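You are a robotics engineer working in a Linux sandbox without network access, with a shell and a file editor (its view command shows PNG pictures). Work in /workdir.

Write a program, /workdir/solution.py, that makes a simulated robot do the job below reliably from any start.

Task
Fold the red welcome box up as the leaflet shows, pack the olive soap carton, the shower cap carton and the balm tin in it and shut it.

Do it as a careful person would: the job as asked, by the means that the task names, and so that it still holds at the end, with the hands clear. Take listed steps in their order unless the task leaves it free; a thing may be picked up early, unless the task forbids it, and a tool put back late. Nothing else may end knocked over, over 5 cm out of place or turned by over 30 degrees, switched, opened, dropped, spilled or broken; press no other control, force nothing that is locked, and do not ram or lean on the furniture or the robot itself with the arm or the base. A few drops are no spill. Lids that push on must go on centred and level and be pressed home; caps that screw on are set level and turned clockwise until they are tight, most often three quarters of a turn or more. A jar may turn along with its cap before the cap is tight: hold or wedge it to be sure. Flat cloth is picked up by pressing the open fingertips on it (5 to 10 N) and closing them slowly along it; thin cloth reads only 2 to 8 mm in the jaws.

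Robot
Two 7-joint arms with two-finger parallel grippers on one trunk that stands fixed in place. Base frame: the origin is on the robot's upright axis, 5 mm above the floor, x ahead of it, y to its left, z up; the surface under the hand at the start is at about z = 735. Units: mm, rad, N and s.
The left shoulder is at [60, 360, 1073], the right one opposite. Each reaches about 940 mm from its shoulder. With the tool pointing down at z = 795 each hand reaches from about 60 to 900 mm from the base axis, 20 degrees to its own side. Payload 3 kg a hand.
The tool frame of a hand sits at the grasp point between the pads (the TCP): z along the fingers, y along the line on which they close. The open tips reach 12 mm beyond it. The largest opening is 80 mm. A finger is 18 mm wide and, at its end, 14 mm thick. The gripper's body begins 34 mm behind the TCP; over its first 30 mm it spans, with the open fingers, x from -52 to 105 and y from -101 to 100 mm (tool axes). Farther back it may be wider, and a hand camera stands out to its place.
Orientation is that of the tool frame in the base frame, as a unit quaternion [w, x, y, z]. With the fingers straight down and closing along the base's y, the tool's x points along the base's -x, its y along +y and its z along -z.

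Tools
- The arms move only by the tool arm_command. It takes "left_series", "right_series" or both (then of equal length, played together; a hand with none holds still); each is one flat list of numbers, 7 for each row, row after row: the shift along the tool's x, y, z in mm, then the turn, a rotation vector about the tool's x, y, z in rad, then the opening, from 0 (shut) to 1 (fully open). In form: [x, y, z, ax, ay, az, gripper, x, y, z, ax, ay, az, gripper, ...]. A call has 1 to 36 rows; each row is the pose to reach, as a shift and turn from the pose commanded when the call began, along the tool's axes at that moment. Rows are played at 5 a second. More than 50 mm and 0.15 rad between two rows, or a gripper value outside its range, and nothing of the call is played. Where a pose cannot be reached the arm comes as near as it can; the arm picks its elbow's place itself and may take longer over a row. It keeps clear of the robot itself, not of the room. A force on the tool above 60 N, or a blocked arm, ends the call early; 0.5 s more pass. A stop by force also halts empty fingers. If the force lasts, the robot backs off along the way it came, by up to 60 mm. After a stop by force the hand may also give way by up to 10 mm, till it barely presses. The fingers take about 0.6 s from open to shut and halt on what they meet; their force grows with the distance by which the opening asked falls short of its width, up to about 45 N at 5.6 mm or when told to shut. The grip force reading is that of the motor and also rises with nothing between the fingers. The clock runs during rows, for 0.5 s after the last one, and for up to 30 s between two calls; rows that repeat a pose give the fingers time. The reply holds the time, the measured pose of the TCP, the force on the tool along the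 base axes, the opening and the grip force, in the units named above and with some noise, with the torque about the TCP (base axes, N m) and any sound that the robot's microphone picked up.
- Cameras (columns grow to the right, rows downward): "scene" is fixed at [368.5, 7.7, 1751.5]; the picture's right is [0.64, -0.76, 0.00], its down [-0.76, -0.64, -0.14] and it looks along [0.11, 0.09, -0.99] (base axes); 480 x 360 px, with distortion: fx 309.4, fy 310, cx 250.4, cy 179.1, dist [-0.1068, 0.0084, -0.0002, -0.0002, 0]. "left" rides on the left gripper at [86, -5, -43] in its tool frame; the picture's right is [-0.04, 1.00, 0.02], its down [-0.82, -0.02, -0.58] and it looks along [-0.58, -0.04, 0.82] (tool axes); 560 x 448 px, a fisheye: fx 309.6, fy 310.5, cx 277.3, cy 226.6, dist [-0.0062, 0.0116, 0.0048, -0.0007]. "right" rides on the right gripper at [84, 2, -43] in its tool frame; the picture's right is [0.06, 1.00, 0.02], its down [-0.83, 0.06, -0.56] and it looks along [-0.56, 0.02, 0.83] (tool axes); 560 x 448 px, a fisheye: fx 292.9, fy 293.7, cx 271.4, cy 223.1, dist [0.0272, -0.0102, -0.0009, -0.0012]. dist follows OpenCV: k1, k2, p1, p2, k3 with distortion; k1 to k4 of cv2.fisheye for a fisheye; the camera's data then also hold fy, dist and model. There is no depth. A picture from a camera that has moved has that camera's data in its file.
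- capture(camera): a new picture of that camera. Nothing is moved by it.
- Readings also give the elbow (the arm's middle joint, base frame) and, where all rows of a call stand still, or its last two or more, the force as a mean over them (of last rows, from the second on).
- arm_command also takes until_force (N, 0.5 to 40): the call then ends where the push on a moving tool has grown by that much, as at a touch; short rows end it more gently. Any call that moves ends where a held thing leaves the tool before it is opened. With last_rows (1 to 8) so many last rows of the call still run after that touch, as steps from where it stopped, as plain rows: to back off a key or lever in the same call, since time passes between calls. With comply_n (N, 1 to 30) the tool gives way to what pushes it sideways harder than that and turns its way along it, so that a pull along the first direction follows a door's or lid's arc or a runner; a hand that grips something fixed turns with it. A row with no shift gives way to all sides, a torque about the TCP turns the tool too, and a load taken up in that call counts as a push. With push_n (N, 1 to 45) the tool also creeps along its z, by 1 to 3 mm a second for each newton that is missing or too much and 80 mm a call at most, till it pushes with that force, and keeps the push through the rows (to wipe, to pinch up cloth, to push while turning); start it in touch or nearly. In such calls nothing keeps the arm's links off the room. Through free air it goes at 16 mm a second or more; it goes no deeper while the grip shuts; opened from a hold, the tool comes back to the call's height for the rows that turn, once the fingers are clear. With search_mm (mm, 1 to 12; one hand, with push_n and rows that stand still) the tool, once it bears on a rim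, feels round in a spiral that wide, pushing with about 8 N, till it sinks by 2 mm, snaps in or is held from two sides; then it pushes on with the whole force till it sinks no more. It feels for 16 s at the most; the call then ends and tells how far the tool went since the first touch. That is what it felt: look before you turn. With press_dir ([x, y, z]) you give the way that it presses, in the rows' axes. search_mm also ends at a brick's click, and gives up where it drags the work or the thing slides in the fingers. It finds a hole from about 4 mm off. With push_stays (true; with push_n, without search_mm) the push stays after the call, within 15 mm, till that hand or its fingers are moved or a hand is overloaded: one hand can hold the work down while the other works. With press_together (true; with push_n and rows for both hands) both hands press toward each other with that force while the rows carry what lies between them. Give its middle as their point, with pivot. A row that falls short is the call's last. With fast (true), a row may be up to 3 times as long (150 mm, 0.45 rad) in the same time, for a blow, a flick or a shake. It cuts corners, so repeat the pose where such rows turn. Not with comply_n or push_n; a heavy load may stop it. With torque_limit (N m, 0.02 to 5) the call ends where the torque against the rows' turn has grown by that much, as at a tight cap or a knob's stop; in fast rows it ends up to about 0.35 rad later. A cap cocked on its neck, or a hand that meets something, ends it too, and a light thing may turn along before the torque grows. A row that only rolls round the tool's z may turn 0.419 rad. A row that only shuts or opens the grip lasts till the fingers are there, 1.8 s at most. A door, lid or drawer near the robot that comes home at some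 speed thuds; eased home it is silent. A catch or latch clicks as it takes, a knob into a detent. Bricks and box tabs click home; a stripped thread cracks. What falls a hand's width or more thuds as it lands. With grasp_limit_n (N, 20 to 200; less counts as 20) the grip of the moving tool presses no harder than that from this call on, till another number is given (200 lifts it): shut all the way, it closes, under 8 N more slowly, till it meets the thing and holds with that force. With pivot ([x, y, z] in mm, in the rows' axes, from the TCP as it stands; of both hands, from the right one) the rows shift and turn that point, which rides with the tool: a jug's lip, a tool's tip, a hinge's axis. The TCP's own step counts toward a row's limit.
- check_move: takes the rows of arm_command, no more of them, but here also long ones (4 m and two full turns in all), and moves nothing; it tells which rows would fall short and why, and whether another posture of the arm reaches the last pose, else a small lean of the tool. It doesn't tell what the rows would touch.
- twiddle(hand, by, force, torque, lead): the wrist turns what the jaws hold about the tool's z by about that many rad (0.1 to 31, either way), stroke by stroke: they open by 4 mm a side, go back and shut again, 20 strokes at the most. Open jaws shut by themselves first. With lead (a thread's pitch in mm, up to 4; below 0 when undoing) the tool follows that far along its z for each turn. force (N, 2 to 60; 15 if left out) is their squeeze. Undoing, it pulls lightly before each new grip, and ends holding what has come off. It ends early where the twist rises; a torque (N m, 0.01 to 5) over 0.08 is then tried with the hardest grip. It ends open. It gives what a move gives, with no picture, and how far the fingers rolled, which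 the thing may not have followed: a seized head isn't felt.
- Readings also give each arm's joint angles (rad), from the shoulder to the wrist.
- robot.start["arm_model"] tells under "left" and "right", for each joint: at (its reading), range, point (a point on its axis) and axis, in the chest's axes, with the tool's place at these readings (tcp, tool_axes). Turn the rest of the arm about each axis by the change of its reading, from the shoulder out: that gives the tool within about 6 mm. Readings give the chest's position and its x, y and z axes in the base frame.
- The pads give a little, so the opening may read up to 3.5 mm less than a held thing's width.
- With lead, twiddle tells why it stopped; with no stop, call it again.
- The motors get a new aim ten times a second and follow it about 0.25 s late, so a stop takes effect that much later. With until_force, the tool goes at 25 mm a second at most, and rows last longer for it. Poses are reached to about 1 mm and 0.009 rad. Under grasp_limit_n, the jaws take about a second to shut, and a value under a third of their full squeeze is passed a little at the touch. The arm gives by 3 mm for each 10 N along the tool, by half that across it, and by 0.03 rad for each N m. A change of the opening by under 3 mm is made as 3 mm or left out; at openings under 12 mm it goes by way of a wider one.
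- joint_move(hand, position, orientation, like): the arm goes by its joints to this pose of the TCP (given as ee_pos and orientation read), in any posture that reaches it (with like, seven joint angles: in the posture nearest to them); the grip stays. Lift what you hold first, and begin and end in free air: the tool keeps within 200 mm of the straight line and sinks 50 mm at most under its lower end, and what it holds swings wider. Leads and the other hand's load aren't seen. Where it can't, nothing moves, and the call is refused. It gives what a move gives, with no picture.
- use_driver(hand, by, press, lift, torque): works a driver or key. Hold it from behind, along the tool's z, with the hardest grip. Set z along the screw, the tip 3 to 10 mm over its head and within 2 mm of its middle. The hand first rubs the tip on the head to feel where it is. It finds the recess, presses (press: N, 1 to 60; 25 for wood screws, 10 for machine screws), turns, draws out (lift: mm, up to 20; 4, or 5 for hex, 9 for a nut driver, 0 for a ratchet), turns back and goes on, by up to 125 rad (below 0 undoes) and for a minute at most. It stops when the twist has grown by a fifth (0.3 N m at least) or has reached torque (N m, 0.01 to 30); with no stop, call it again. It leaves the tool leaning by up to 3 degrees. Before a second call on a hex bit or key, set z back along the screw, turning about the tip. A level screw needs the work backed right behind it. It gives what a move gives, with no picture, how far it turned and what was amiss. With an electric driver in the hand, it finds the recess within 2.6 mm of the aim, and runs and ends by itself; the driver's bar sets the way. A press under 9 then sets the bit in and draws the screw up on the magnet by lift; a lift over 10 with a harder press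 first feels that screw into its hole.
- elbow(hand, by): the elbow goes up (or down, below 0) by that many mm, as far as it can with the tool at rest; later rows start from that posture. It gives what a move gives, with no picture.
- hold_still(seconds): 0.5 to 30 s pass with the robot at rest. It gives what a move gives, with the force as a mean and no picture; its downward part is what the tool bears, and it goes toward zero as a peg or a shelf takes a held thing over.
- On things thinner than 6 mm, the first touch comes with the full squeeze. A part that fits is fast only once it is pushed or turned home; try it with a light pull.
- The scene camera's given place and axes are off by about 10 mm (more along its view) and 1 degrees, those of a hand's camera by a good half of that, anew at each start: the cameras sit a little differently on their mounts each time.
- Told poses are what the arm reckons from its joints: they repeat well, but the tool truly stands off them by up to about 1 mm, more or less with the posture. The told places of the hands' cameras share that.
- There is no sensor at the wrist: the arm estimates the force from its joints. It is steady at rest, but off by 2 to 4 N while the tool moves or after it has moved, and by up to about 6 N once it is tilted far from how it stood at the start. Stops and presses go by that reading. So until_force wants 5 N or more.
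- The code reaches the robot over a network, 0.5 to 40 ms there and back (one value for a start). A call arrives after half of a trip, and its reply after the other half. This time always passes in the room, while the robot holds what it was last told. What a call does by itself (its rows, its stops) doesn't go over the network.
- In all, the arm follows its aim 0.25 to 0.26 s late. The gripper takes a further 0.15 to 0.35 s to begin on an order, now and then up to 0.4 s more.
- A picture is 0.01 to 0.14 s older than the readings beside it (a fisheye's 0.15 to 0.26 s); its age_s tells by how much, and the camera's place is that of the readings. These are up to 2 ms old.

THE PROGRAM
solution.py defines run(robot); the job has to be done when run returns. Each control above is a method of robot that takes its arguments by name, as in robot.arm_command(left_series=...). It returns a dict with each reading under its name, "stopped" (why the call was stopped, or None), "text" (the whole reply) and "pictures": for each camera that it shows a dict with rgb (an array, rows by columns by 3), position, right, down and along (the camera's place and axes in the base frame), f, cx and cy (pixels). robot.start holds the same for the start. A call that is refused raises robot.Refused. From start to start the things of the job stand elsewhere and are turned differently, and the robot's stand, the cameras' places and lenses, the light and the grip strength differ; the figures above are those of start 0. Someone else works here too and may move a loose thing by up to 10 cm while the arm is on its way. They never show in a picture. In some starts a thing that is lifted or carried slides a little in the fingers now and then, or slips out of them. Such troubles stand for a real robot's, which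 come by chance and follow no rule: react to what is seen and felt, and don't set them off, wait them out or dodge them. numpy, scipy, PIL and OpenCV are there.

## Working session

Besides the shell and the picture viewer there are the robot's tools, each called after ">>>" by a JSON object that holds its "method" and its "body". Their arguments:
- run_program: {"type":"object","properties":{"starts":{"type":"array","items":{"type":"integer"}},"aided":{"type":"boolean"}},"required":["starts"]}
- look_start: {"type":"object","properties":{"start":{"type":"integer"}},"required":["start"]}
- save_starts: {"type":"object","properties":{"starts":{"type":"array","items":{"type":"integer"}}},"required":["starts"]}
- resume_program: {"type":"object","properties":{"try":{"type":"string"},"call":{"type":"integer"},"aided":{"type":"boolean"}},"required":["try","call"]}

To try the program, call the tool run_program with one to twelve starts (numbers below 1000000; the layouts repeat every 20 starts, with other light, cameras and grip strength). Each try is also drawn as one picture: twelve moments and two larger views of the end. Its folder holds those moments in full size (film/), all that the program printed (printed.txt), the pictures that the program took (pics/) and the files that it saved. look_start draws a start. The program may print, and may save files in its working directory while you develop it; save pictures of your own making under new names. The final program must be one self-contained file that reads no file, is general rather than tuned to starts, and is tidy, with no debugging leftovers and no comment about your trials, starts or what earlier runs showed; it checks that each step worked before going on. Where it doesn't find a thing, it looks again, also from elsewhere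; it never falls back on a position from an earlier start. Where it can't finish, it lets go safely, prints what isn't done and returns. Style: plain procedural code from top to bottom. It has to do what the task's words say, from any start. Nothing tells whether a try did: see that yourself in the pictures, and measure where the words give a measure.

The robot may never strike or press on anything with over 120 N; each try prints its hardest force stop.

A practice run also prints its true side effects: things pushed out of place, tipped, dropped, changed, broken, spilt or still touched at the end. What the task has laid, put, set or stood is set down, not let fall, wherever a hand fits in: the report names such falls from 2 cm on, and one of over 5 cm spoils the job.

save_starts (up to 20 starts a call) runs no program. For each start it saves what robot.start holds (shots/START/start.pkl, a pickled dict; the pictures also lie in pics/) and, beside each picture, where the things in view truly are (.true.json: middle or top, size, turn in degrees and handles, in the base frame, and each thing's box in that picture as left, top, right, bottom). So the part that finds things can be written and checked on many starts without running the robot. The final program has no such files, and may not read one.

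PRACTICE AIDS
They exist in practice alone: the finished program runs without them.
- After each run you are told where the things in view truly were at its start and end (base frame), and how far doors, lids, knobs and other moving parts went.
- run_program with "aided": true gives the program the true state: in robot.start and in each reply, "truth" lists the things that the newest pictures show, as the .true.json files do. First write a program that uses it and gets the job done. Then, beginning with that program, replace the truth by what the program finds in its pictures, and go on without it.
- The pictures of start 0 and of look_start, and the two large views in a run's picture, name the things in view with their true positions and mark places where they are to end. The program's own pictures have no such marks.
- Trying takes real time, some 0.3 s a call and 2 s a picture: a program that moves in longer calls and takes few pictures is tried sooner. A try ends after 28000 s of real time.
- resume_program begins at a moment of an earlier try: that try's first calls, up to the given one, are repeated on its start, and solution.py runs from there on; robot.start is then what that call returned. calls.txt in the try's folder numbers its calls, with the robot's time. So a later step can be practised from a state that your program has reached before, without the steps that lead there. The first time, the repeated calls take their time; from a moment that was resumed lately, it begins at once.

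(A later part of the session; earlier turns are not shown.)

```bash
cd /workdir && cat src/60_fold.py
```

```text
# ---------------------------------------------------------------- folding

def leading_corner(rotation, way, opening=0.0):
    """The outer corner of the fingertips (tool axes) that lies farthest along `way`."""
    corners = [np.array([x, y * (opening / 2 + 13), 0.0]) for x in (-8.5, 8.5) for y in (-1, 1)]
    return max(corners, key=lambda corner: rotation @ corner @ way)


def facing_in(hand, lean=0.0):
    """A hand at its own side of the box, its camera and its wrist's lean pointing away from the other hand."""
    heading = 90 - 90 * SIDE[hand]
    return attitude(heading, lean * level(heading))


def press(hand, force, by=(0.0, 0.0, 0.0)):
    """Lower the fingertips onto the card under them and hold it down, drawing it by `by` (box frame)."""
    if not feel({hand: -20 * UP}):
        raise RuntimeError("the card was not under the holding hand")
    hold_down(hand, force, to_world(by) - to_world((0, 0, 0)))


def folding_pose(fold, angle, radius, lean=0.0):
    """A finger's corner on the outer face of a panel that stands at `angle` about a crease on the table."""
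    outward = level(fold["outward"])
    rotation = attitude(fold["heading"], lean * outward)
    along, normal = cosd(angle) * outward + sind(angle) * UP, sind(angle) * outward - cosd(angle) * UP
    spot = leading_corner(rotation, -normal if angle > 90 else -outward, fold["opening"])
    return pose(fold["crease"] + UP * CARD / 2 + radius * along + normal * CARD / 2, rotation, fold["opening"], spot)


def before_edge(fold):
    return shifted(folding_pose(fold, 0, fold["width"] + 9), 7 * UP)


def bite_edge(hand, fold):
    """Press a finger's upright corner into a flat panel's edge and lift that off the table."""
    if feel({hand: -11 * UP}, speed=6):
        fold["crease"] = fold["crease"] + UP * to_box(state[hand][0])[2]
    move({hand: [folding_pose(fold, 0, fold["width"] - BITE - 1)]}, speed=12)
    outward = level(fold["outward"])
    fold["crease"] = fold["crease"] + outward * (outward @ (to_box(measured(hand)[0]) - to_box(folding_pose(fold, 0, fold["width"])[0])))
    move({hand: [folding_pose(fold, angle, fold["width"] - BITE) for angle in range(0, 31, 5)]}, speed=12)


def carry_over(hand, fold, final, dwell):
    """Carry a lifted panel on past upright to `final`, let the crease set, and let the panel come back."""
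    angles = np.append(np.arange(36, final, 6), final)
    radii = np.interp(angles, [50, 100], [fold["width"] - BITE, 31])
    move({hand: [folding_pose(fold, angle, radius, np.interp(angle, [40, 110], [0, 15])) for angle, radius in zip(angles, radii)]}, speed=30)
    pause(dwell)
    move({hand: [folding_pose(fold, angle, 33, 15) for angle in np.linspace(final, 65, 7)]}, speed=60)


def fold_up(hand, holder, panel, v, final, dwell):
    """Fold up this hand's side wall or wing, while the other hand holds down the panel that it hangs on."""
    sign = SIDE[hand]
    _, crease, _, outline = PANELS[panel + "+"]
    fold = {"crease": np.array([sign * crease[0], v, 0]), "width": max(u for u, _ in outline) - crease[0],
            "outward": 90 - 90 * sign, "heading": 55 - 90 * sign, "opening": 72}
    aside, lean = (56, 10) if panel == "side" else (44, 15)
    travel({holder: pose((-sign * aside, v, CARD + 10), facing_in(holder, lean), 50), hand: before_edge(fold)}, 90)
    press(holder, 26)
    bite_edge(hand, fold)
    carry_over(hand, fold, final, dwell)
    rise([hand])
    rise([holder], 90)
    state["box"][panel + MARK[sign]] = 0.57 * final


def fold_sides():
    for hand, holder in (HANDS, HANDS[::-1]):
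        if state["box"]["side" + MARK[SIDE[hand]]] < 68:
            fold_up(hand, holder, "side", 0, 138, 10)
    look({"side+": (0, 100), "side-": (0, 100)})
    return min(state["box"]["side+"], state["box"]["side-"]) >= 68


def on_side_wall(hand, v, lean):
    """A hold astride this hand's side wall, leaning toward the lid: (panel, point, rotation)."""
    sign = SIDE[hand]
    return "side" + MARK[sign], (sign * 114, v, 0), turn((0, sign, 0), 90) @ attitude(90, (0, lean))


def on_flap():
    return "flap", (0, 262, 0), turn((-1, 0, 0), 90) @ DOWN


def holding(hold, box, opening):
    rotation, shift = panel_frames(box)[hold[0]]
    return rotation @ hold[1] + shift, rotation @ hold[2], opening


def pinch(hand, hold, height=100.0, opening=44.0):
    ready = holding(hold, state["box"], opening)
    travel({hand: shifted(ready, -36 * ready[1][:, 2])}, height)
    move({hand: [ready]}, speed=25, until_force=15)
    if not 0.2 < set_jaws(hand, 0, grasp_limit_n=200) < 6:
        raise RuntimeError("the card is not in the jaws")


def let_go(hand, opening=36, back=70):
    set_jaws(hand, opening)
    move({hand: [shifted(state[hand], -back * state[hand][1][:, 2])]}, speed=120)


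def lead(hand, hold, stages):
    move({hand: [holding(hold, stage, 0) for stage in stages]}, speed=70, spin=21)
    state["box"] = stages[-1]


def carry(hand, hold, goal):
    """Tip or fold the box by the panel that the hand holds, till its angles are as `goal` says."""
    box = state["box"]
    count = 1 + int(max(abs(goal[key] - box[key]) for key in goal) / 8)
    lead(hand, hold, [dict(box, **{key: box[key] + step / count * (goal[key] - box[key]) for key in goal}) for step in range(1, count + 1)])


def slide_to(job, hold):
    """Slide the box, by the panel that the left hand holds, to the best place for a job."""
    lead("left", hold, sliding_way(best_place(job), STATIONS[job][1])[1:])


def fold_ear(hand, end, final):
    """Sweep the ear at the front (end -1) or back (end 1) of this hand's side wall round to `final`.

    The fingers lean away from the ear, so that only their tips push it, low down, where it doesn't tilt the wall.
    """
    sign = SIDE[hand]
    crease = panel_point("side" + MARK[sign], sign * 104, end * 63.1)
    path = []
    for angle in np.append(-35, np.linspace(0, final, 15)):
        along, normal = np.array([-sign * sind(angle), end * cosd(angle), 0]), np.array([sign * cosd(angle), end * sind(angle), 0])
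        rotation = attitude(90 - 90 * sign, (sign * np.interp(angle, [0, 90, 130, 160], [7, 18, 18, 6]), end * np.interp(angle, [0, 60, 100, 140], [5, 15, 15, 8])))
        spot = (np.interp(angle, [70, 110], [-8.5, 8.5]), sign * end * np.interp(angle, [0, 40], [3, 13]), 0)
        lift = np.interp(angle, [10, 90], [0, 12])
        path.append(pose(crease + 40 * along + normal * CARD / 2 + lift * UP, rotation, 0, spot))
    travel({hand: path[0]}, 75)
    move({hand: path}, speed=60)
    pause(3)
    move({hand: path[:7:-2]}, speed=100)
    rise([hand], 55)
    state["box"][("front ear" if end < 0 else "back ear") + MARK[sign]] = 85.0


def fold_ears_of(hand, holder):
    hold = on_side_wall(holder, 0, 20)
    travel({hand: pose((SIDE[hand] * 170, -50, 100), facing_in(hand, 6), 0)}, 80)
    state["box"][hold[0]] = 76.0
    pinch(holder, hold)
    for end in (-1, 1):
        fold_ear(hand, end, 160)
    travel({hand: pose((SIDE[hand] * 190, 0, 100), facing_in(hand, 6), 0)}, 80)
    carry(holder, hold, {hold[0]: 92})
    let_go(holder)
    state["box"].update({hold[0]: 80.0, "side" + MARK[SIDE[hand]]: 70.0})


def fold_ears():
    ears = [name for name in PANELS if "ear" in name]
    for hand, holder in (HANDS[::-1], HANDS):
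        if min(state["box"][name] for name in ears if name.endswith(MARK[SIDE[hand]])) < 45:
            fold_ears_of(hand, holder)
    look({name: (0, 100) for name in ears + ["side+", "side-"]}, 20)
    return min(state["box"][name] for name in ears) >= 45


def rolling_pose(fold, wall, roll, radius, heading, lean, opening=None):
    """The inner finger on the inner wall's outer face, with the front wall at `wall` and the rest bent over by `roll`.

    Without an opening given, the outer finger lies against the upright front wall.
    """
    def way(angle):
        return np.array([0, -cosd(angle), sind(angle)])

    knuckle = np.array([fold["crease"][0], -66.6, CARD / 2]) + 51 * way(wall) + 6.8 * way(wall + min(0.83 * roll, 93))
    normal = way(wall + roll - 90)
    rotation = attitude(heading, lean * level(-90))
    corner = knuckle + radius * way(wall + roll) + normal * CARD / 2
    inner = corner - 13 * rotation[:, 1]
    if wall + roll > 120:
        inner += normal * max(0.0, (corner - inner) @ normal)
    if opening is None:
        opening = (inner[1] + 68.6) / cosd(lean)
    return pose(inner + [0, fold["crease"][1] + 121, fold["crease"][2]], rotation, opening, (8.5, opening / 2, 0))


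def lift_front():
    fold = {"crease": np.array([20.0, -121, 0]), "width": 53.0, "outward": -90, "heading": 145, "opening": 70}
    hold = on_side_wall("left", 34, 28)
    travel({"right": pose((-160, -140, 150), attitude(180), 70)}, 150)
    state["box"]["side+"] = 90.0
    pinch("left", hold)
    slide_to("front", hold)
    travel({"right": before_edge(fold)}, 90)
    bite_edge("right", fold)
    angles = np.arange(35, 81, 5)
    move({"right": [folding_pose(fold, angle, np.interp(angle, [35, 50, 85], [53 - BITE, DEV.get('r', 51), 42])) for angle in angles]}, speed=25)
    curl = [(20, 64, 39, 145, 0), (40, 66, 39, 150, 0), (50, 68, 39, 160, 3), (60, 70, 39, 170, 6), (75, 70, 40, 180, 10), (88, 70, 41, 180, 13)]
    move({"right": [rolling_pose(fold, *stage, 70) for stage in curl]}, speed=30, spin=20)
    return fold


def crease_top(fold):
    """With the inner finger staying on the inner wall, press the outer one on the bend, so that the wall's top folds as well."""
    move({"right": [rolling_pose(fold, 90, 68, radius, 180, 13, opening) for radius, opening in np.linspace((40, 66), (44, 26), 11)]}, speed=6)
    move({"right": [rolling_pose(fold, 90, 74, 46, 180, 13, 26)]}, speed=8)
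    for force in (12, 24, 36):
        push_down("right", force)
        move({"right": [shifted(state["right"], backward(2))]}, speed=5)
    pause(3)
    move({"right": [rolling_pose(fold, 90, 74, 44, 180, 13, opening) for opening in range(26, 63, 4)]}, speed=8)


def astride_front(fold, opening, height):
    return pose(fold["crease"] + [8.5, 52.4 + opening / 2, height], attitude(180), opening)


def roll_front(fold):
    """Roll the inner wall down over the ears, and take it and the front wall deep into the jaws."""
    move({"right": [rolling_pose(fold, 90, 100, 44, 180, 22, opening) for opening in np.linspace(62, 43, 6)]}, speed=8, spin=12)
    let_go("left", 30, 130)
    move({"right": [rolling_pose(fold, 90, roll, radius, 180, lean) for roll, radius, lean in np.linspace((100, 44, 22), (150, 37, 0), 11)]}, speed=10, spin=10)
    move({"right": [astride_front(fold, *stage) for stage in ((32, 24), (38, 20), (40, 12))]}, speed=10, wait=2)
    move({"right": [astride_front(fold, opening, 12) for opening in range(36, 11, -4)]}, speed=5)


def lock_front(fold):
    """Squeeze the inner wall over its slots and push it down, gripping lightly, till its tabs click home."""
    for force in (32, 42, 50):
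        set_jaws("right", 0, grasp_limit_n=200)
        follow({"right": [astride_front(fold, 13, 12)]}, wait=2)
        push_down("right", 10)
        set_jaws("right", 0, grasp_limit_n=20)
        push_down("right", force)
        if state["clicks"]:
            break
    follow({"right": [astride_front(fold, 20, 12)]}, wait=2)
    push_down("right", 25)
    follow({"right": [shifted(astride_front(fold, 40, 14), 0.0, 60)]}, wait=2)
    rise(["right"], 100)
    state["box"].update({name: 90.0 for name in ("front wall", "wall top", "inner wall", "side+", "side-", "front ear+", "front ear-")})


def fold_front():
    fold = resumed('roll') or lift_front()
    keep('roll', fold)
    state["clicks"] = 0
    crease_top(fold)
    roll_front(fold)
    lock_front(fold)
    look({"front wall": (0, 90)}, 20)
    return state["clicks"] > 0 and state["box"]["front wall"] > 80


def fold_back():
    """Tip the tray over its back crease, so that the table folds the back wall, and set it down again."""
    hold = on_side_wall("left", -25, -35)
    park(HANDS)
    pinch("left", hold)
    slide_to("back", hold)
    carry("left", hold, {"tipped": 92, "back wall": 92})
    pause(6)
    carry("left", hold, {"tipped": 0, "back wall": 52})
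    let_go("left", 30, 100)
    look({"back wall": (0, 70)}, 80)
    return state["box"]["back wall"] > 25


def fold_flap():
    """Take the raised lid by its flap, lay it flat, bend the flap over and turn the wings toward the hands."""
    park(HANDS)
    pinch("left", on_flap(), 230)
    carry("left", on_flap(), {"tipped": state["box"]["back wall"], "lid": 0, "flap": 90})
    carry("left", on_flap(), {"flap": 116})
    pause(4)
    carry("left", on_flap(), {"flap": 88})
    slide_to("wings", on_flap())
    let_go("left", 56)
    state["box"]["flap"] = 70.0
    look({"back wall": (0, 70), "tipped": (0, 70), "flap": (0, 100)}, 150)
    return state["box"]["flap"] > 45 and abs(state["box"]["back wall"] - state["box"]["tipped"]) < 6


def fold_wings():
    for hand, holder in (HANDS, HANDS[::-1]):
        if state["box"]["wing" + MARK[SIDE[hand]]] < 82:
            fold_up(hand, holder, "wing", 197, 162, 5)
    look({"back wall": (0, 70), "tipped": (0, 70), "flap": (0, 100), "wing+": (0, 115), "wing-": (0, 115)}, 150)
    return min(state["box"]["wing+"], state["box"]["wing-"]) >= 82


def set_tray_down():
    """Turn the box by its flap so that its front is toward the right hand, and rock it back onto its base."""
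    park(HANDS)
    state["box"]["flap"] = 86.0
    pinch("left", on_flap(), 150, 60)
    slide_to("lid", on_flap())
    carry("left", on_flap(), {"tipped": 0, "flap": 70})
    let_go("left")
    look({"back wall": (0, 70), "tipped": (0, 70), "flap": (0, 100)}, 80)
    upright = state["box"]["tipped"] < 5
    if upright:
        state["box"].update({"back wall": state["box"]["back wall"] - state["box"]["tipped"], "tipped": 0.0})
    return upright
```

```bash
cd /workdir && cat src/40_see.py src/50_place.py
```

```text
# ---------------------------------------------------------------- seeing the box

def as_view(hand, picture):
    return dict(picture, hand=hand, rgb=picture["rgb"].astype(np.float32),
                axes=np.stack([picture["right"], picture["down"], picture["along"]], axis=1))


def snap(hands):
    pause(0.5)
    return [as_view(hand, state["robot"].capture(camera=hand)["pictures"][hand]) for hand in hands]


def eye(view, trims=None):
    """The camera's place and axes, corrected by what was learnt about its mount."""
    trim = (trims or state["trims"])[view["hand"]]
    return view["position"] + view["axes"] @ trim[:3], view["axes"] @ turn(trim[3:], 1.0)


def project(view, points, trims=None):
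    place, axes = eye(view, trims)
    local = (points - place) @ axes
    radius = np.hypot(local[..., 0], local[..., 1]) + 1e-9
    angle = np.arctan2(radius, local[..., 2])
    square = np.minimum(angle, 1.2) ** 2
    k = view["dist"]
    scale = angle * (1 + square * (k[0] + square * (k[1] + square * (k[2] + square * k[3])))) / radius
    return np.stack([view["f"] * local[..., 0] * scale + view["cx"], view["fy"] * local[..., 1] * scale + view["cy"]], axis=-1)


def in_picture(view, pixels):
    height, width = view["rgb"].shape[:2]
    column, row = pixels[..., 0], pixels[..., 1]
    lit = np.hypot(column - view["cx"], row - view["cy"]) < 0.52 * width
    return lit & (column > 2) & (column < width - 3) & (row > 2) & (row < height - 3)


def colours_at(view, pixels):
    pixels = pixels.astype(np.float32)
    return cv2.remap(view["rgb"], pixels[..., 0], pixels[..., 1], cv2.INTER_LINEAR)


def redness(colours):
    return (colours[..., 0] - colours[..., 1]) / (colours[..., 0] + colours[..., 1] + 12.0)


def tint_of(colours):
    """Red and blue against green, which light and shade hardly change."""
    logs = np.log(colours + 6.0)
    return logs[..., ::2] - logs[..., 1:2]


def from_above(view, height, xs=MAP_X, ys=MAP_Y):
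    """The picture laid out on a level plane, and which cells of the plane it covers."""
    pixels = project(view, np.stack(np.meshgrid(xs, ys, [height], indexing="ij"), axis=-1)[:, :, 0])
    return colours_at(view, pixels), in_picture(view, pixels)


def flat_blank(x, y, z, yaw):
    return dict({name: 0.0 for name in PANELS if name != "base"}, x=x, y=y, z=z, yaw=yaw, tipped=0.0)


def footprint(box):
    cells = np.zeros((MAP_X.size, MAP_Y.size), np.uint8)
    for name, (rotation, shift) in panel_frames(box).items():
        corners = np.array(PANELS[name][3]) @ rotation[:, :2].T + shift
        cv2.fillConvexPoly(cells, np.round((corners[:, 1::-1] - [MAP_Y[0], MAP_X[0]]) / CELL).astype(np.int32), 1)
    return cells


def find_blank(views, height):
    """The flat blank's rough place, by matching its outline with what is red on the table; None if it isn't there."""
    votes = np.zeros((MAP_X.size, MAP_Y.size), np.float32)
    for view in views:
        colours, seen = from_above(view, height)
        votes += seen * np.where(redness(colours) > 0.33, 1.5, -1.0)
    votes = np.pad(np.clip(votes, -1, 1), 80)
    best = (0.0, None)
    for yaw in range(-180, 180, 4):
        shape = footprint(flat_blank(MAP_X[80], MAP_Y[80], height, yaw))[:161, :161].astype(np.float32)
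        scores = cv2.matchTemplate(votes, 2 * shape - cv2.dilate(shape, np.ones((9, 9))), cv2.TM_CCORR) / shape.sum()
        row, column = np.unravel_index(scores.argmax(), scores.shape)
        if scores.max() > best[0]:
            best = (scores.max(), flat_blank(MAP_X[row], MAP_Y[column], height, yaw))
    return best[1] if best[0] > 0.8 else None


def bare_table(view):
    """The cells in which this view shows the table's top, whose tint it learns from the cells around the blank."""
    colours, seen = from_above(view, state["box"]["z"])
    colours = cv2.GaussianBlur(colours, (0, 0), 0.8)
    tint, light = tint_of(colours), colours[..., 1]
    away = ndimage.distance_transform_edt(1 - footprint(state["box"])) * CELL
    ring = seen & (away > 12) & (away < 60) & (redness(colours) < 0.15)
    if ring.sum() < 400:
        return np.zeros_like(seen)
    ring &= tint[..., 0] < np.percentile(tint[ring][:, 0], 20) + 0.08
    usual = state["table tint"][view["hand"]] = np.median(tint[ring], axis=0)
    alike = seen & np.all(np.abs(tint - usual) < [0.1, 0.3], axis=-1) & (light > 0.2 * np.median(light[ring]))
    return ndimage.binary_opening(alike, iterations=2)


def map_table(views):
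    """Note the table's near edge and, for each cell, the distance to the nearest thing other than the blank."""
    box = state["box"]
    blank = ndimage.binary_dilation(footprint(box), iterations=3)
    parts, _ = ndimage.label(np.any([bare_table(view) for view in views], axis=0) | blank)
    free = parts == np.median(parts[blank])
    cells = np.stack(np.meshgrid(MAP_X, MAP_Y, indexing="ij"), axis=-1)
    rim = cells[free & ~np.roll(free, 1, axis=0) & ~blank & (np.abs(cells[..., 1] - box["y"]) < 450)]
    lines = [(level(skew)[:2], offset) for skew in np.arange(-25, 25, 0.5) for offset in level(skew) @ to_world((0, 40, 0)) - np.arange(40, 350, 2)]
    state["edge"] = max(lines, key=lambda line: np.sum(np.abs(rim @ line[0] - line[1]) < 4))
    free = ~ndimage.binary_opening(~free & (on_table(cells) > 15), iterations=2)
    state["room"] = (ndimage.distance_transform_edt(free) - ndimage.distance_transform_edt(~free)) * CELL


def room_at(points):
    cells = (np.asarray(points)[..., :2] - [MAP_X[0], MAP_Y[0]]) / CELL
    return ndimage.map_coordinates(state["room"], np.moveaxis(cells, -1, 0), order=1, mode="nearest")


def on_table(points):
    """How far points lie behind the table's near edge."""
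    return np.asarray(points)[..., :2] @ state["edge"][0] - state["edge"][1]


def rim_samples():
    """Points along both rims of every panel: panel numbers, points and directions, in the flat blank."""
    samples = []
    for number, (_, _, _, outline) in enumerate(PANELS.values()):
        for start, end in zip(np.array(outline), np.roll(outline, -1, axis=0)):
            length = np.linalg.norm(end - start)
            way = (end - start) / length
            for along in np.linspace(4, length - 4, int(length / 6)):
                samples += [(number, *(start + along * way), face, *way, 0.0) for face in (-CARD / 2, CARD / 2)]
    samples = np.array(samples)
    return samples[:, 0].astype(int), samples[:, 1:4], samples[:, 4:]


def placed(box, numbers, points):
    frames = list(panel_frames(box).values())
    rotations, shifts = np.array([frame[0] for frame in frames]), np.array([frame[1] for frame in frames])
    return np.einsum("nij,nj->ni", rotations[numbers], points) + shifts[numbers]


def first_hits(box, place, targets):
    """For rays from `place` through `targets`: the number of the panel met first (-1 for none) and where (1 at the target)."""
    nearest = np.full(len(targets), np.inf)
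    numbers = np.full(len(targets), -1)
    for number, (name, (rotation, shift)) in enumerate(panel_frames(box).items()):
        corners = np.array(PANELS[name][3])
        edges = np.roll(corners, -1, axis=0) - corners
        normals = np.vstack([np.stack([edges[:, 1], -edges[:, 0], 0 * edges[:, 0]], axis=1), UP, -UP])
        limits = np.append(np.sum(normals[:-2, :2] * corners, axis=1), [CARD / 2, CARD / 2])
        slopes = (targets - place) @ rotation @ normals.T + 1e-12
        crossings = (limits - normals @ rotation.T @ (place - shift)) / slopes
        enters = np.where(slopes < 0, crossings, 0.0).max(axis=1)
        hit = (enters < np.where(slopes > 0, crossings, np.inf).min(axis=1)) & (enters < nearest)
        nearest[hit], numbers[hit] = enters[hit], number
    return numbers, nearest


def outline_matches(view, box, span):
    """Pair the rim points that stand against the background with the red border within `span` pixels of them."""
    numbers, points, ways = rim_samples()
    place = eye(view)[0]
    spots = placed(box, numbers, points)
    ahead = placed(box, numbers, points + ways)
    across = np.cross(ahead - spots, spots - place)
    across /= np.linalg.norm(across, axis=1, keepdims=True)
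    covered = {step: first_hits(box, place, spots + step * across)[0] >= 0 for step in (-5.0, -2.5, -0.2, 0.2, 2.5, 5.0)}
    outward = sum(way * (covered[-0.2 * way] & covered[-2.5 * way] & ~covered[0.2 * way] & ~covered[2.5 * way] & ~covered[5.0 * way]) for way in (1, -1))
    pixels = project(view, spots)
    normals = (project(view, ahead) - pixels)[:, ::-1] * [1, -1]
    normals *= np.sign(np.sum(normals * (project(view, spots + across * outward[:, None]) - pixels), axis=1, keepdims=True))
    keep = (outward != 0) & in_picture(view, pixels)
    if not keep.any():
        return numbers[:0], points[:0], pixels[:0], normals[:0], numbers[:0]
    numbers, points, pixels, normals = numbers[keep], points[keep], pixels[keep], normals[keep]
    normals /= np.linalg.norm(normals, axis=1, keepdims=True)

    steps = np.arange(-span - 3, span + 3.1, 0.5)
    tracks = pixels[:, None] + steps[:, None] * normals[:, None]
    colours = colours_at(view, tracks)
    red, seen = redness(colours), in_picture(view, tracks)
    fall = (red[:, :-12] + red[:, 4:-8] - red[:, 8:-4] - red[:, 12:]) / 2
    fall *= (red[:, 2:-10] > 0.3) & (red[:, 12:] < 0.25) & seen[:, 12:] & seen[:, :-12]
    best = np.argmax(fall * (1 - 0.4 * np.abs(steps[6:-6]) / span), axis=1)
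    rows = np.arange(len(best))
    excess = (colours[..., 0] - colours[..., 1])[rows[:, None], best[:, None] + np.arange(13)]
    inside, outside = excess[:, :3].mean(axis=1, keepdims=True), excess[:, -2:].mean(axis=1, keepdims=True)
    share = np.clip((excess - outside) / np.maximum(inside - outside, 1.0), 0, 1)
    found = pixels + (steps[best] - 0.25 + 0.5 * share.sum(axis=1))[:, None] * normals
    good = fall[rows, best] > 0.2
    return numbers[good], points[good], found[good], normals[good], numbers


def fit_box(views, box, spreads, spans=(14, 7, 3, 3), trim=False):
    """Fit the box's outline to the views.  `spreads` names what may change and how sure it was before.

    With `trim` the cameras' mounts are fitted too.  Gives the box and the share of its outline that was found in place.
    """
    names = list(spreads)
    prior = np.array([box[name] for name in names] + [0.0] * 12 * trim)
    spread = np.array(list(spreads.values()) + [6.0, 6.0, 6.0, 0.6, 0.6, 0.6] * 2 * trim)
    values = np.concatenate([prior[:len(names)]] + [state["trims"][hand] for hand in HANDS if trim])

    def unpack(values):
        return dict(box, **dict(zip(names, values))), dict(zip(HANDS, values[-12:].reshape(2, 6))) if trim else state["trims"]

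    def misses(values):
        trial, trims = unpack(values)
        return np.concatenate([np.sum((project(view, placed(trial, numbers, points), trims) - found) * normals, axis=1)
                               for view, (numbers, points, found, normals, _) in zip(views, matches)])

    for span in spans:
        matches = [outline_matches(view, unpack(values)[0], span) for view in views]
        for _ in range(3):
            miss = misses(values)
            slopes = np.stack([misses(values + 0.01 * unit) - miss for unit in np.eye(len(values))], axis=1) / 0.01
            weights = 0.5 / (1 + (miss / (0.25 * span)) ** 2)
            values = values - np.linalg.solve(slopes.T @ (slopes * weights[:, None]) + np.diag(spread ** -2.0),
                                              slopes.T @ (weights * miss) + (values - prior) / spread ** 2)
        state["trims"] = unpack(values)[1]
    return unpack(values)[0], np.sum(np.abs(misses(values)) < 1.5) / max(1, sum(len(match[4]) for match in matches))


def search_box(views, box, ranges):
    """Try place, turn and the angles in `ranges`, one after the other, for the best cover of what is red in the views.

    Gives the box and the share of its silhouette that is wrong.
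    """
    outlines = [np.array(panel[3]) for panel in PANELS.values()]
    outlines = [np.concatenate([corners + part * (np.roll(corners, -1, axis=0) - corners) for part in (0, 0.25, 0.5, 0.75)], axis=1).reshape(-1, 2) for corners in outlines]
    numbers = np.concatenate([np.full(len(outline), number) for number, outline in enumerate(outlines)])
    points = np.pad(np.concatenate(outlines), ((0, 0), (0, 1)))
    votes = []
    for view in views:
        red = redness(cv2.blur(view["rgb"], (3, 3))[::2, ::2])
        votes.append(np.select([red > 0.28, red < -0.01], [1.0, -1.0], -0.2))

    def silhouettes(trial):
        spots = placed(trial, numbers, points)
        masks = [np.zeros(vote.shape, np.uint8) for vote in votes]
        for view, mask in zip(views, masks):
            eighths = np.round(4 * project(view, spots)).astype(np.int32)
            for number in range(len(PANELS)):
                cv2.fillPoly(mask, [eighths[numbers == number]], 1, shift=3)
        return masks

    def score(trial):
        change = sum(abs(trial[name] - box[name]) for name in ranges)
        return sum(vote[mask > 0].sum() for vote, mask in zip(votes, silhouettes(trial))) - 0.7 * change

    limits = {name: (box[name] - reach, box[name] + reach) for name, reach in (("x", 130), ("y", 130), ("yaw", 60))}
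    best = box
    for width in (1.0, 1.0, 0.5, 0.3, 0.2, 0.1, 0.1, 1.0, 0.1, 0.05, 0.05, 0.03):
        for name, (low, high) in dict(limits, **ranges).items():
            values = np.linspace(max(low, best[name] - width * (high - low)), min(high, best[name] + width * (high - low)), 17)
            best = max([best] + [dict(best, **{name: value}) for value in values], key=score)
    masks = silhouettes(best)
    wrong = sum(np.sum((vote < -0.5) & (mask > 0)) + np.sum((vote > 0) & (cv2.dilate(mask, np.ones((31, 31))) > mask)) for vote, mask in zip(votes, masks))
    return best, wrong / max(1, sum(int(mask.sum()) for mask in masks))


# ---------------------------------------------------------------- finding the blank and turning it to the hands

def within_reach(hand, point, reach=740.0):
    way = np.append(point[:2] - SHOULDER[hand], 0.0)
    return point + way * (np.clip(np.linalg.norm(way), 300.0, reach) / np.linalg.norm(way) - 1)


def survey():
    """Find the blank, fit the cameras' mounts to it and map the table."""
    table = 735.0
    for x, y in ((460, 240), (560, 330), (420, 60)):
        move({"left": [(np.array([x, y, table + 340]), attitude(180, (20, 0)), 80)],
              "right": [(np.array([400, -200, table + 320]), attitude(200), 80)]})
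        views = snap(HANDS)
        box = find_blank(views, table)
        if box:
            break
    else:
        raise RuntimeError("the flat box was not found")
    middle = to_world((0, 40, 290), box)
    for left, right, lean in ((120, 290, 0), (60, 200, 0), (90, 245, 30)):
        move({"left": [(within_reach("left", middle + (150 - 4 * lean) * level(left)), attitude(left, -lean * level(left)), 80)],
              "right": [(within_reach("right", middle + (190 + 6 * lean) * level(right)), attitude(right), 80)]})
        views += snap(HANDS[::-1])
    state["box"], share = fit_box(views, box, {"x": 30, "y": 30, "z": 15, "yaw": 8}, (20, 10, 5, 3, 3), trim=True)
    note('survey', share, state["box"], state["trims"])
    map_table(views)
    return share > 0.6


def crowding(places, yaw, needs):
    """For places (x, y) of the box: how far each (u, v, room, depth) of `needs` lacks room from other things and depth on the table."""
    needs = np.asarray(needs, float)
    points = np.asarray(places)[..., None, :] + needs[:, :2] @ turn(UP, yaw)[:2, :2].T
    return np.maximum(0.0, np.concatenate([needs[:, 2] - room_at(points), needs[:, 3] - on_table(points)], axis=-1))


def best_place(job):
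    """The place for a job where the box and the hands have room and the wrists are in easy reach."""
    yaws, box_needs, hand_needs, wrists = STATIONS[job]
    places = np.mgrid[350:950:8.0, -100:500:8.0].reshape(2, -1).T
    options = []
    for yaw in yaws:
        costs = np.sum(crowding(places, yaw, box_needs + hand_needs) ** 2, axis=1) + 2 * abs(yaw - yaws[0])
        for hand in HANDS:
            for wrist in wrists[hand]:
                reach = np.linalg.norm(places + turn(UP, yaw)[:2, :2] @ wrist - SHOULDER[hand], axis=1)
                costs += np.maximum((reach - 590) / 45, (560 - reach) / 55) ** 4
        options.append((costs.min(), *places[costs.argmin()], yaw))
    note('place', job, min(options))
    _, x, y, yaw = min(options)
    return {"x": x, "y": y, "yaw": wrap(yaw, state["box"]["yaw"])}


def sliding_way(goal, needs):
    """Places of the box from where it lies to the goal, clear of the other things."""
    box = state["box"]
    count = int(abs(goal["yaw"] - box["yaw"]) / 8 + np.hypot(goal["x"] - box["x"], goal["y"] - box["y"]) / 40) + 4
    straight = np.linspace([box["x"], box["y"], box["yaw"]], [goal["x"], goal["y"], goal["yaw"]], count)

    def places(bends):
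        return [dict(box, x=x, y=y, yaw=yaw) for x, y, yaw in straight + np.pad(bends.reshape(-1, 2), ((1, 1), (0, 1)))]

    def costs(bends):
        steps = np.diff(np.pad(bends.reshape(-1, 2), ((1, 1), (0, 0))), axis=0)
        lacks = np.array([crowding((place["x"], place["y"]), place["yaw"], needs) for place in places(bends)])
        borne = np.linspace(lacks[0].max(), lacks[-1].max(), count)[:, None]
        return np.concatenate([0.5 * steps.ravel(), np.diff(steps, axis=0).ravel(), np.maximum(lacks - borne, 0).ravel()])

    return places(least_squares(costs, np.ones(2 * count - 4), x_scale=10.0, diff_step=0.01, max_nfev=30).x)


def pushing_spots():
    """Where fingertips can move the flat blank: points, the ways into the card there, and which lie on its edge and not on its face."""
    _, points, ways = (part[::6] for part in rim_samples())
    points, inward = points * [1, 1, 0], np.cross(UP, ways)
    free = np.all([(first_hits(flat_blank(0, 0, 0, 0), 1e4 * UP, points + depth * inward + aside * ways)[0] >= 0) == (depth > 0)
                   for depth, width in ((4, 8), (-6, 18), (-30, 18)) for aside in (-width, width)], axis=0)
    points, inward = points[free], inward[free]
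    return np.vstack([points, points + 22 * inward]), np.vstack([inward, inward]), np.repeat([True, False], len(points))


def pushing_heading(hand, inward):
    """In the box frame: the heading at which the hand lies along an edge, its camera away from the other hand."""
    usual = 180 - 45 * SIDE[hand] - state["box"]["yaw"]
    return (bearing(inward) - usual + 90) % 180 + usual - 90


def can_push(hand, point, inward, place):
    heading = pushing_heading(hand, inward)
    parts = to_world(point - 12 * inward + [[0, 0, 0], 110 * level(heading), 105 * level(heading + 90), 105 * level(heading - 90)], place)
    in_reach = 320 < np.linalg.norm(parts[0, :2] - SHOULDER[hand]) < 770 and abs(heading + place["yaw"] - MID_HEADING[hand]) < 135
    return in_reach and on_table(parts[0]) > 12 and np.all(room_at(parts) > [22, -15, -15, -15])


def stays_on(spots, before, after):
    """For each pair of spots: whether fingers there take the blank from one place to the next without sliding along its edge."""
    points, inward, on_edge = spots
    middle, gyration = np.array([0.0, 50.0, 0.0]), 135.0
    push = (to_world(middle, after) - to_world(middle, before)) @ turn(UP, before["yaw"])
    twist = gyration * np.radians(after["yaw"] - before["yaw"])
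    between, half = (points[:, None] + points) / 2 - middle, (points[:, None] - points) / 2
    length = np.linalg.norm(half, axis=-1, keepdims=True) + 1
    couple = np.cross(UP, half) * (gyration * twist - np.cross(between, push)[..., 2:]) / (2 * length ** 2)
    squeezes = np.linspace(-0.9, 0.9, 19)[:, None, None, None] * np.hypot(np.linalg.norm(push), twist) * half / length
    shares = couple + squeezes * np.outer(on_edge, on_edge)[..., None]
    left, right = (np.sum(force * way, axis=-1) > cosd(24) * np.linalg.norm(force, axis=-1)
                   for force, way in ((push / 2 + shares, inward[:, None]), (push / 2 - shares, inward)))
    return np.any((left | ~on_edge[:, None]) & (right | ~on_edge), axis=0)


def best_push(way):
    """Each hand's spot for moving the blank far along its way, and the places gone through.  Fingers on its face may slip."""
    spots = points, inward, on_edge = pushing_spots()
    apart = points[:, None] - points
    going, steps = np.linalg.norm(apart, axis=-1) > 220, -1
    for before, place in zip([None] + way, way):
        going = going & np.outer(*([can_push(hand, *spot, place) for spot in zip(points, inward)] for hand in HANDS))
        going &= apart @ level(100 - place["yaw"]) > 130
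        if before:
            going &= stays_on(spots, before, place)
        steps = steps + going
    sureness = np.where(on_edge, 1.0, 0.45)
    pair = np.unravel_index(np.argmax((steps + 0.2 * ndimage.uniform_filter(1.0 * steps)) * np.outer(sureness, sureness)), steps.shape)
    return {hand: [part[index] for part in spots] for hand, index in zip(HANDS, pair)}, way[:steps[pair] + 1]


def push_blank(spots, way):
    """Set the fingertips down at their spots and move the blank along the way."""
    if len(way) < 2:
        raise RuntimeError("the hands have no room to move the blank")
    rotations = {hand: attitude(pushing_heading(hand, inward)) for hand, (_, inward, _) in spots.items()}
    travel({hand: pose(point - 15 * on_edge * inward + 12 * UP, rotations[hand], 0) for hand, (point, inward, on_edge) in spots.items()}, 120)
    paths = {}
    for hand, (point, inward, on_edge) in spots.items():
        if not feel({hand: -22 * UP}):
            raise RuntimeError("the table was not felt")
        tip = point - 8.5 * on_edge * inward + (to_box(measured(hand)[0])[2] + (1.0 if on_edge else -2.5)) * UP
        tips = [tip] * len(way) + [tip + 4 * UP - 6 * on_edge * inward]
        paths[hand] = [(to_world(tip, place), turn(UP, place["yaw"]) @ rotations[hand], 0) for tip, place in zip(tips, way + way[-1:])]
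    note('push', [(np.round(p[:2]).tolist(), bool(e)) for p, _, e in spots.values()], round(way[-1]['yaw'] - way[0]['yaw']))
    move(paths, speed=20)
    state["box"] = way[-1]
    rise(HANDS)


def look(ranges, v=50.0):
    """Look at the box from both hands' sides and fit its place and the angles named in `ranges`."""
    box = state["box"]
    height = max(170.0, placed(box, *rim_samples()[:2])[:, 2].max() - box["z"] + 70)
    heading = np.clip(wrap(box["yaw"] + 10, 60), 45, 85)
    headings = {"left": heading, "right": heading + 170}
    travel({hand: (within_reach(hand, to_world((0, v, height)) + 150 * level(headings[hand])), attitude(headings[hand]), 80) for hand in HANDS}, height)
    untwist(HANDS)
    views = snap(HANDS)
    rough, wrong = search_box(views, box, ranges)
    spreads = dict({"x": 20, "y": 20, "yaw": 8}, **{name: 8 for name in ranges})
    fits = [fit_box(views, guess, spreads) for guess in (box, rough)]
    state["box"], share = fits[0] if fits[0][1] > fits[1][1] - 0.03 else fits[1]
    seen(views, box, ranges, rough, wrong, fits)
    return share


def lay_out():
    """Slide the flat blank to where both hands can work on its sides."""
    goal = best_place("walls")
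    for _ in range(10):
        box = state["box"]
        if abs(goal["yaw"] - box["yaw"]) < 5 and np.hypot(goal["x"] - box["x"], goal["y"] - box["y"]) < 15:
            return True
        push_blank(*best_push(sliding_way(goal, FLAT_NEEDS)))
        look({})
    return False
```

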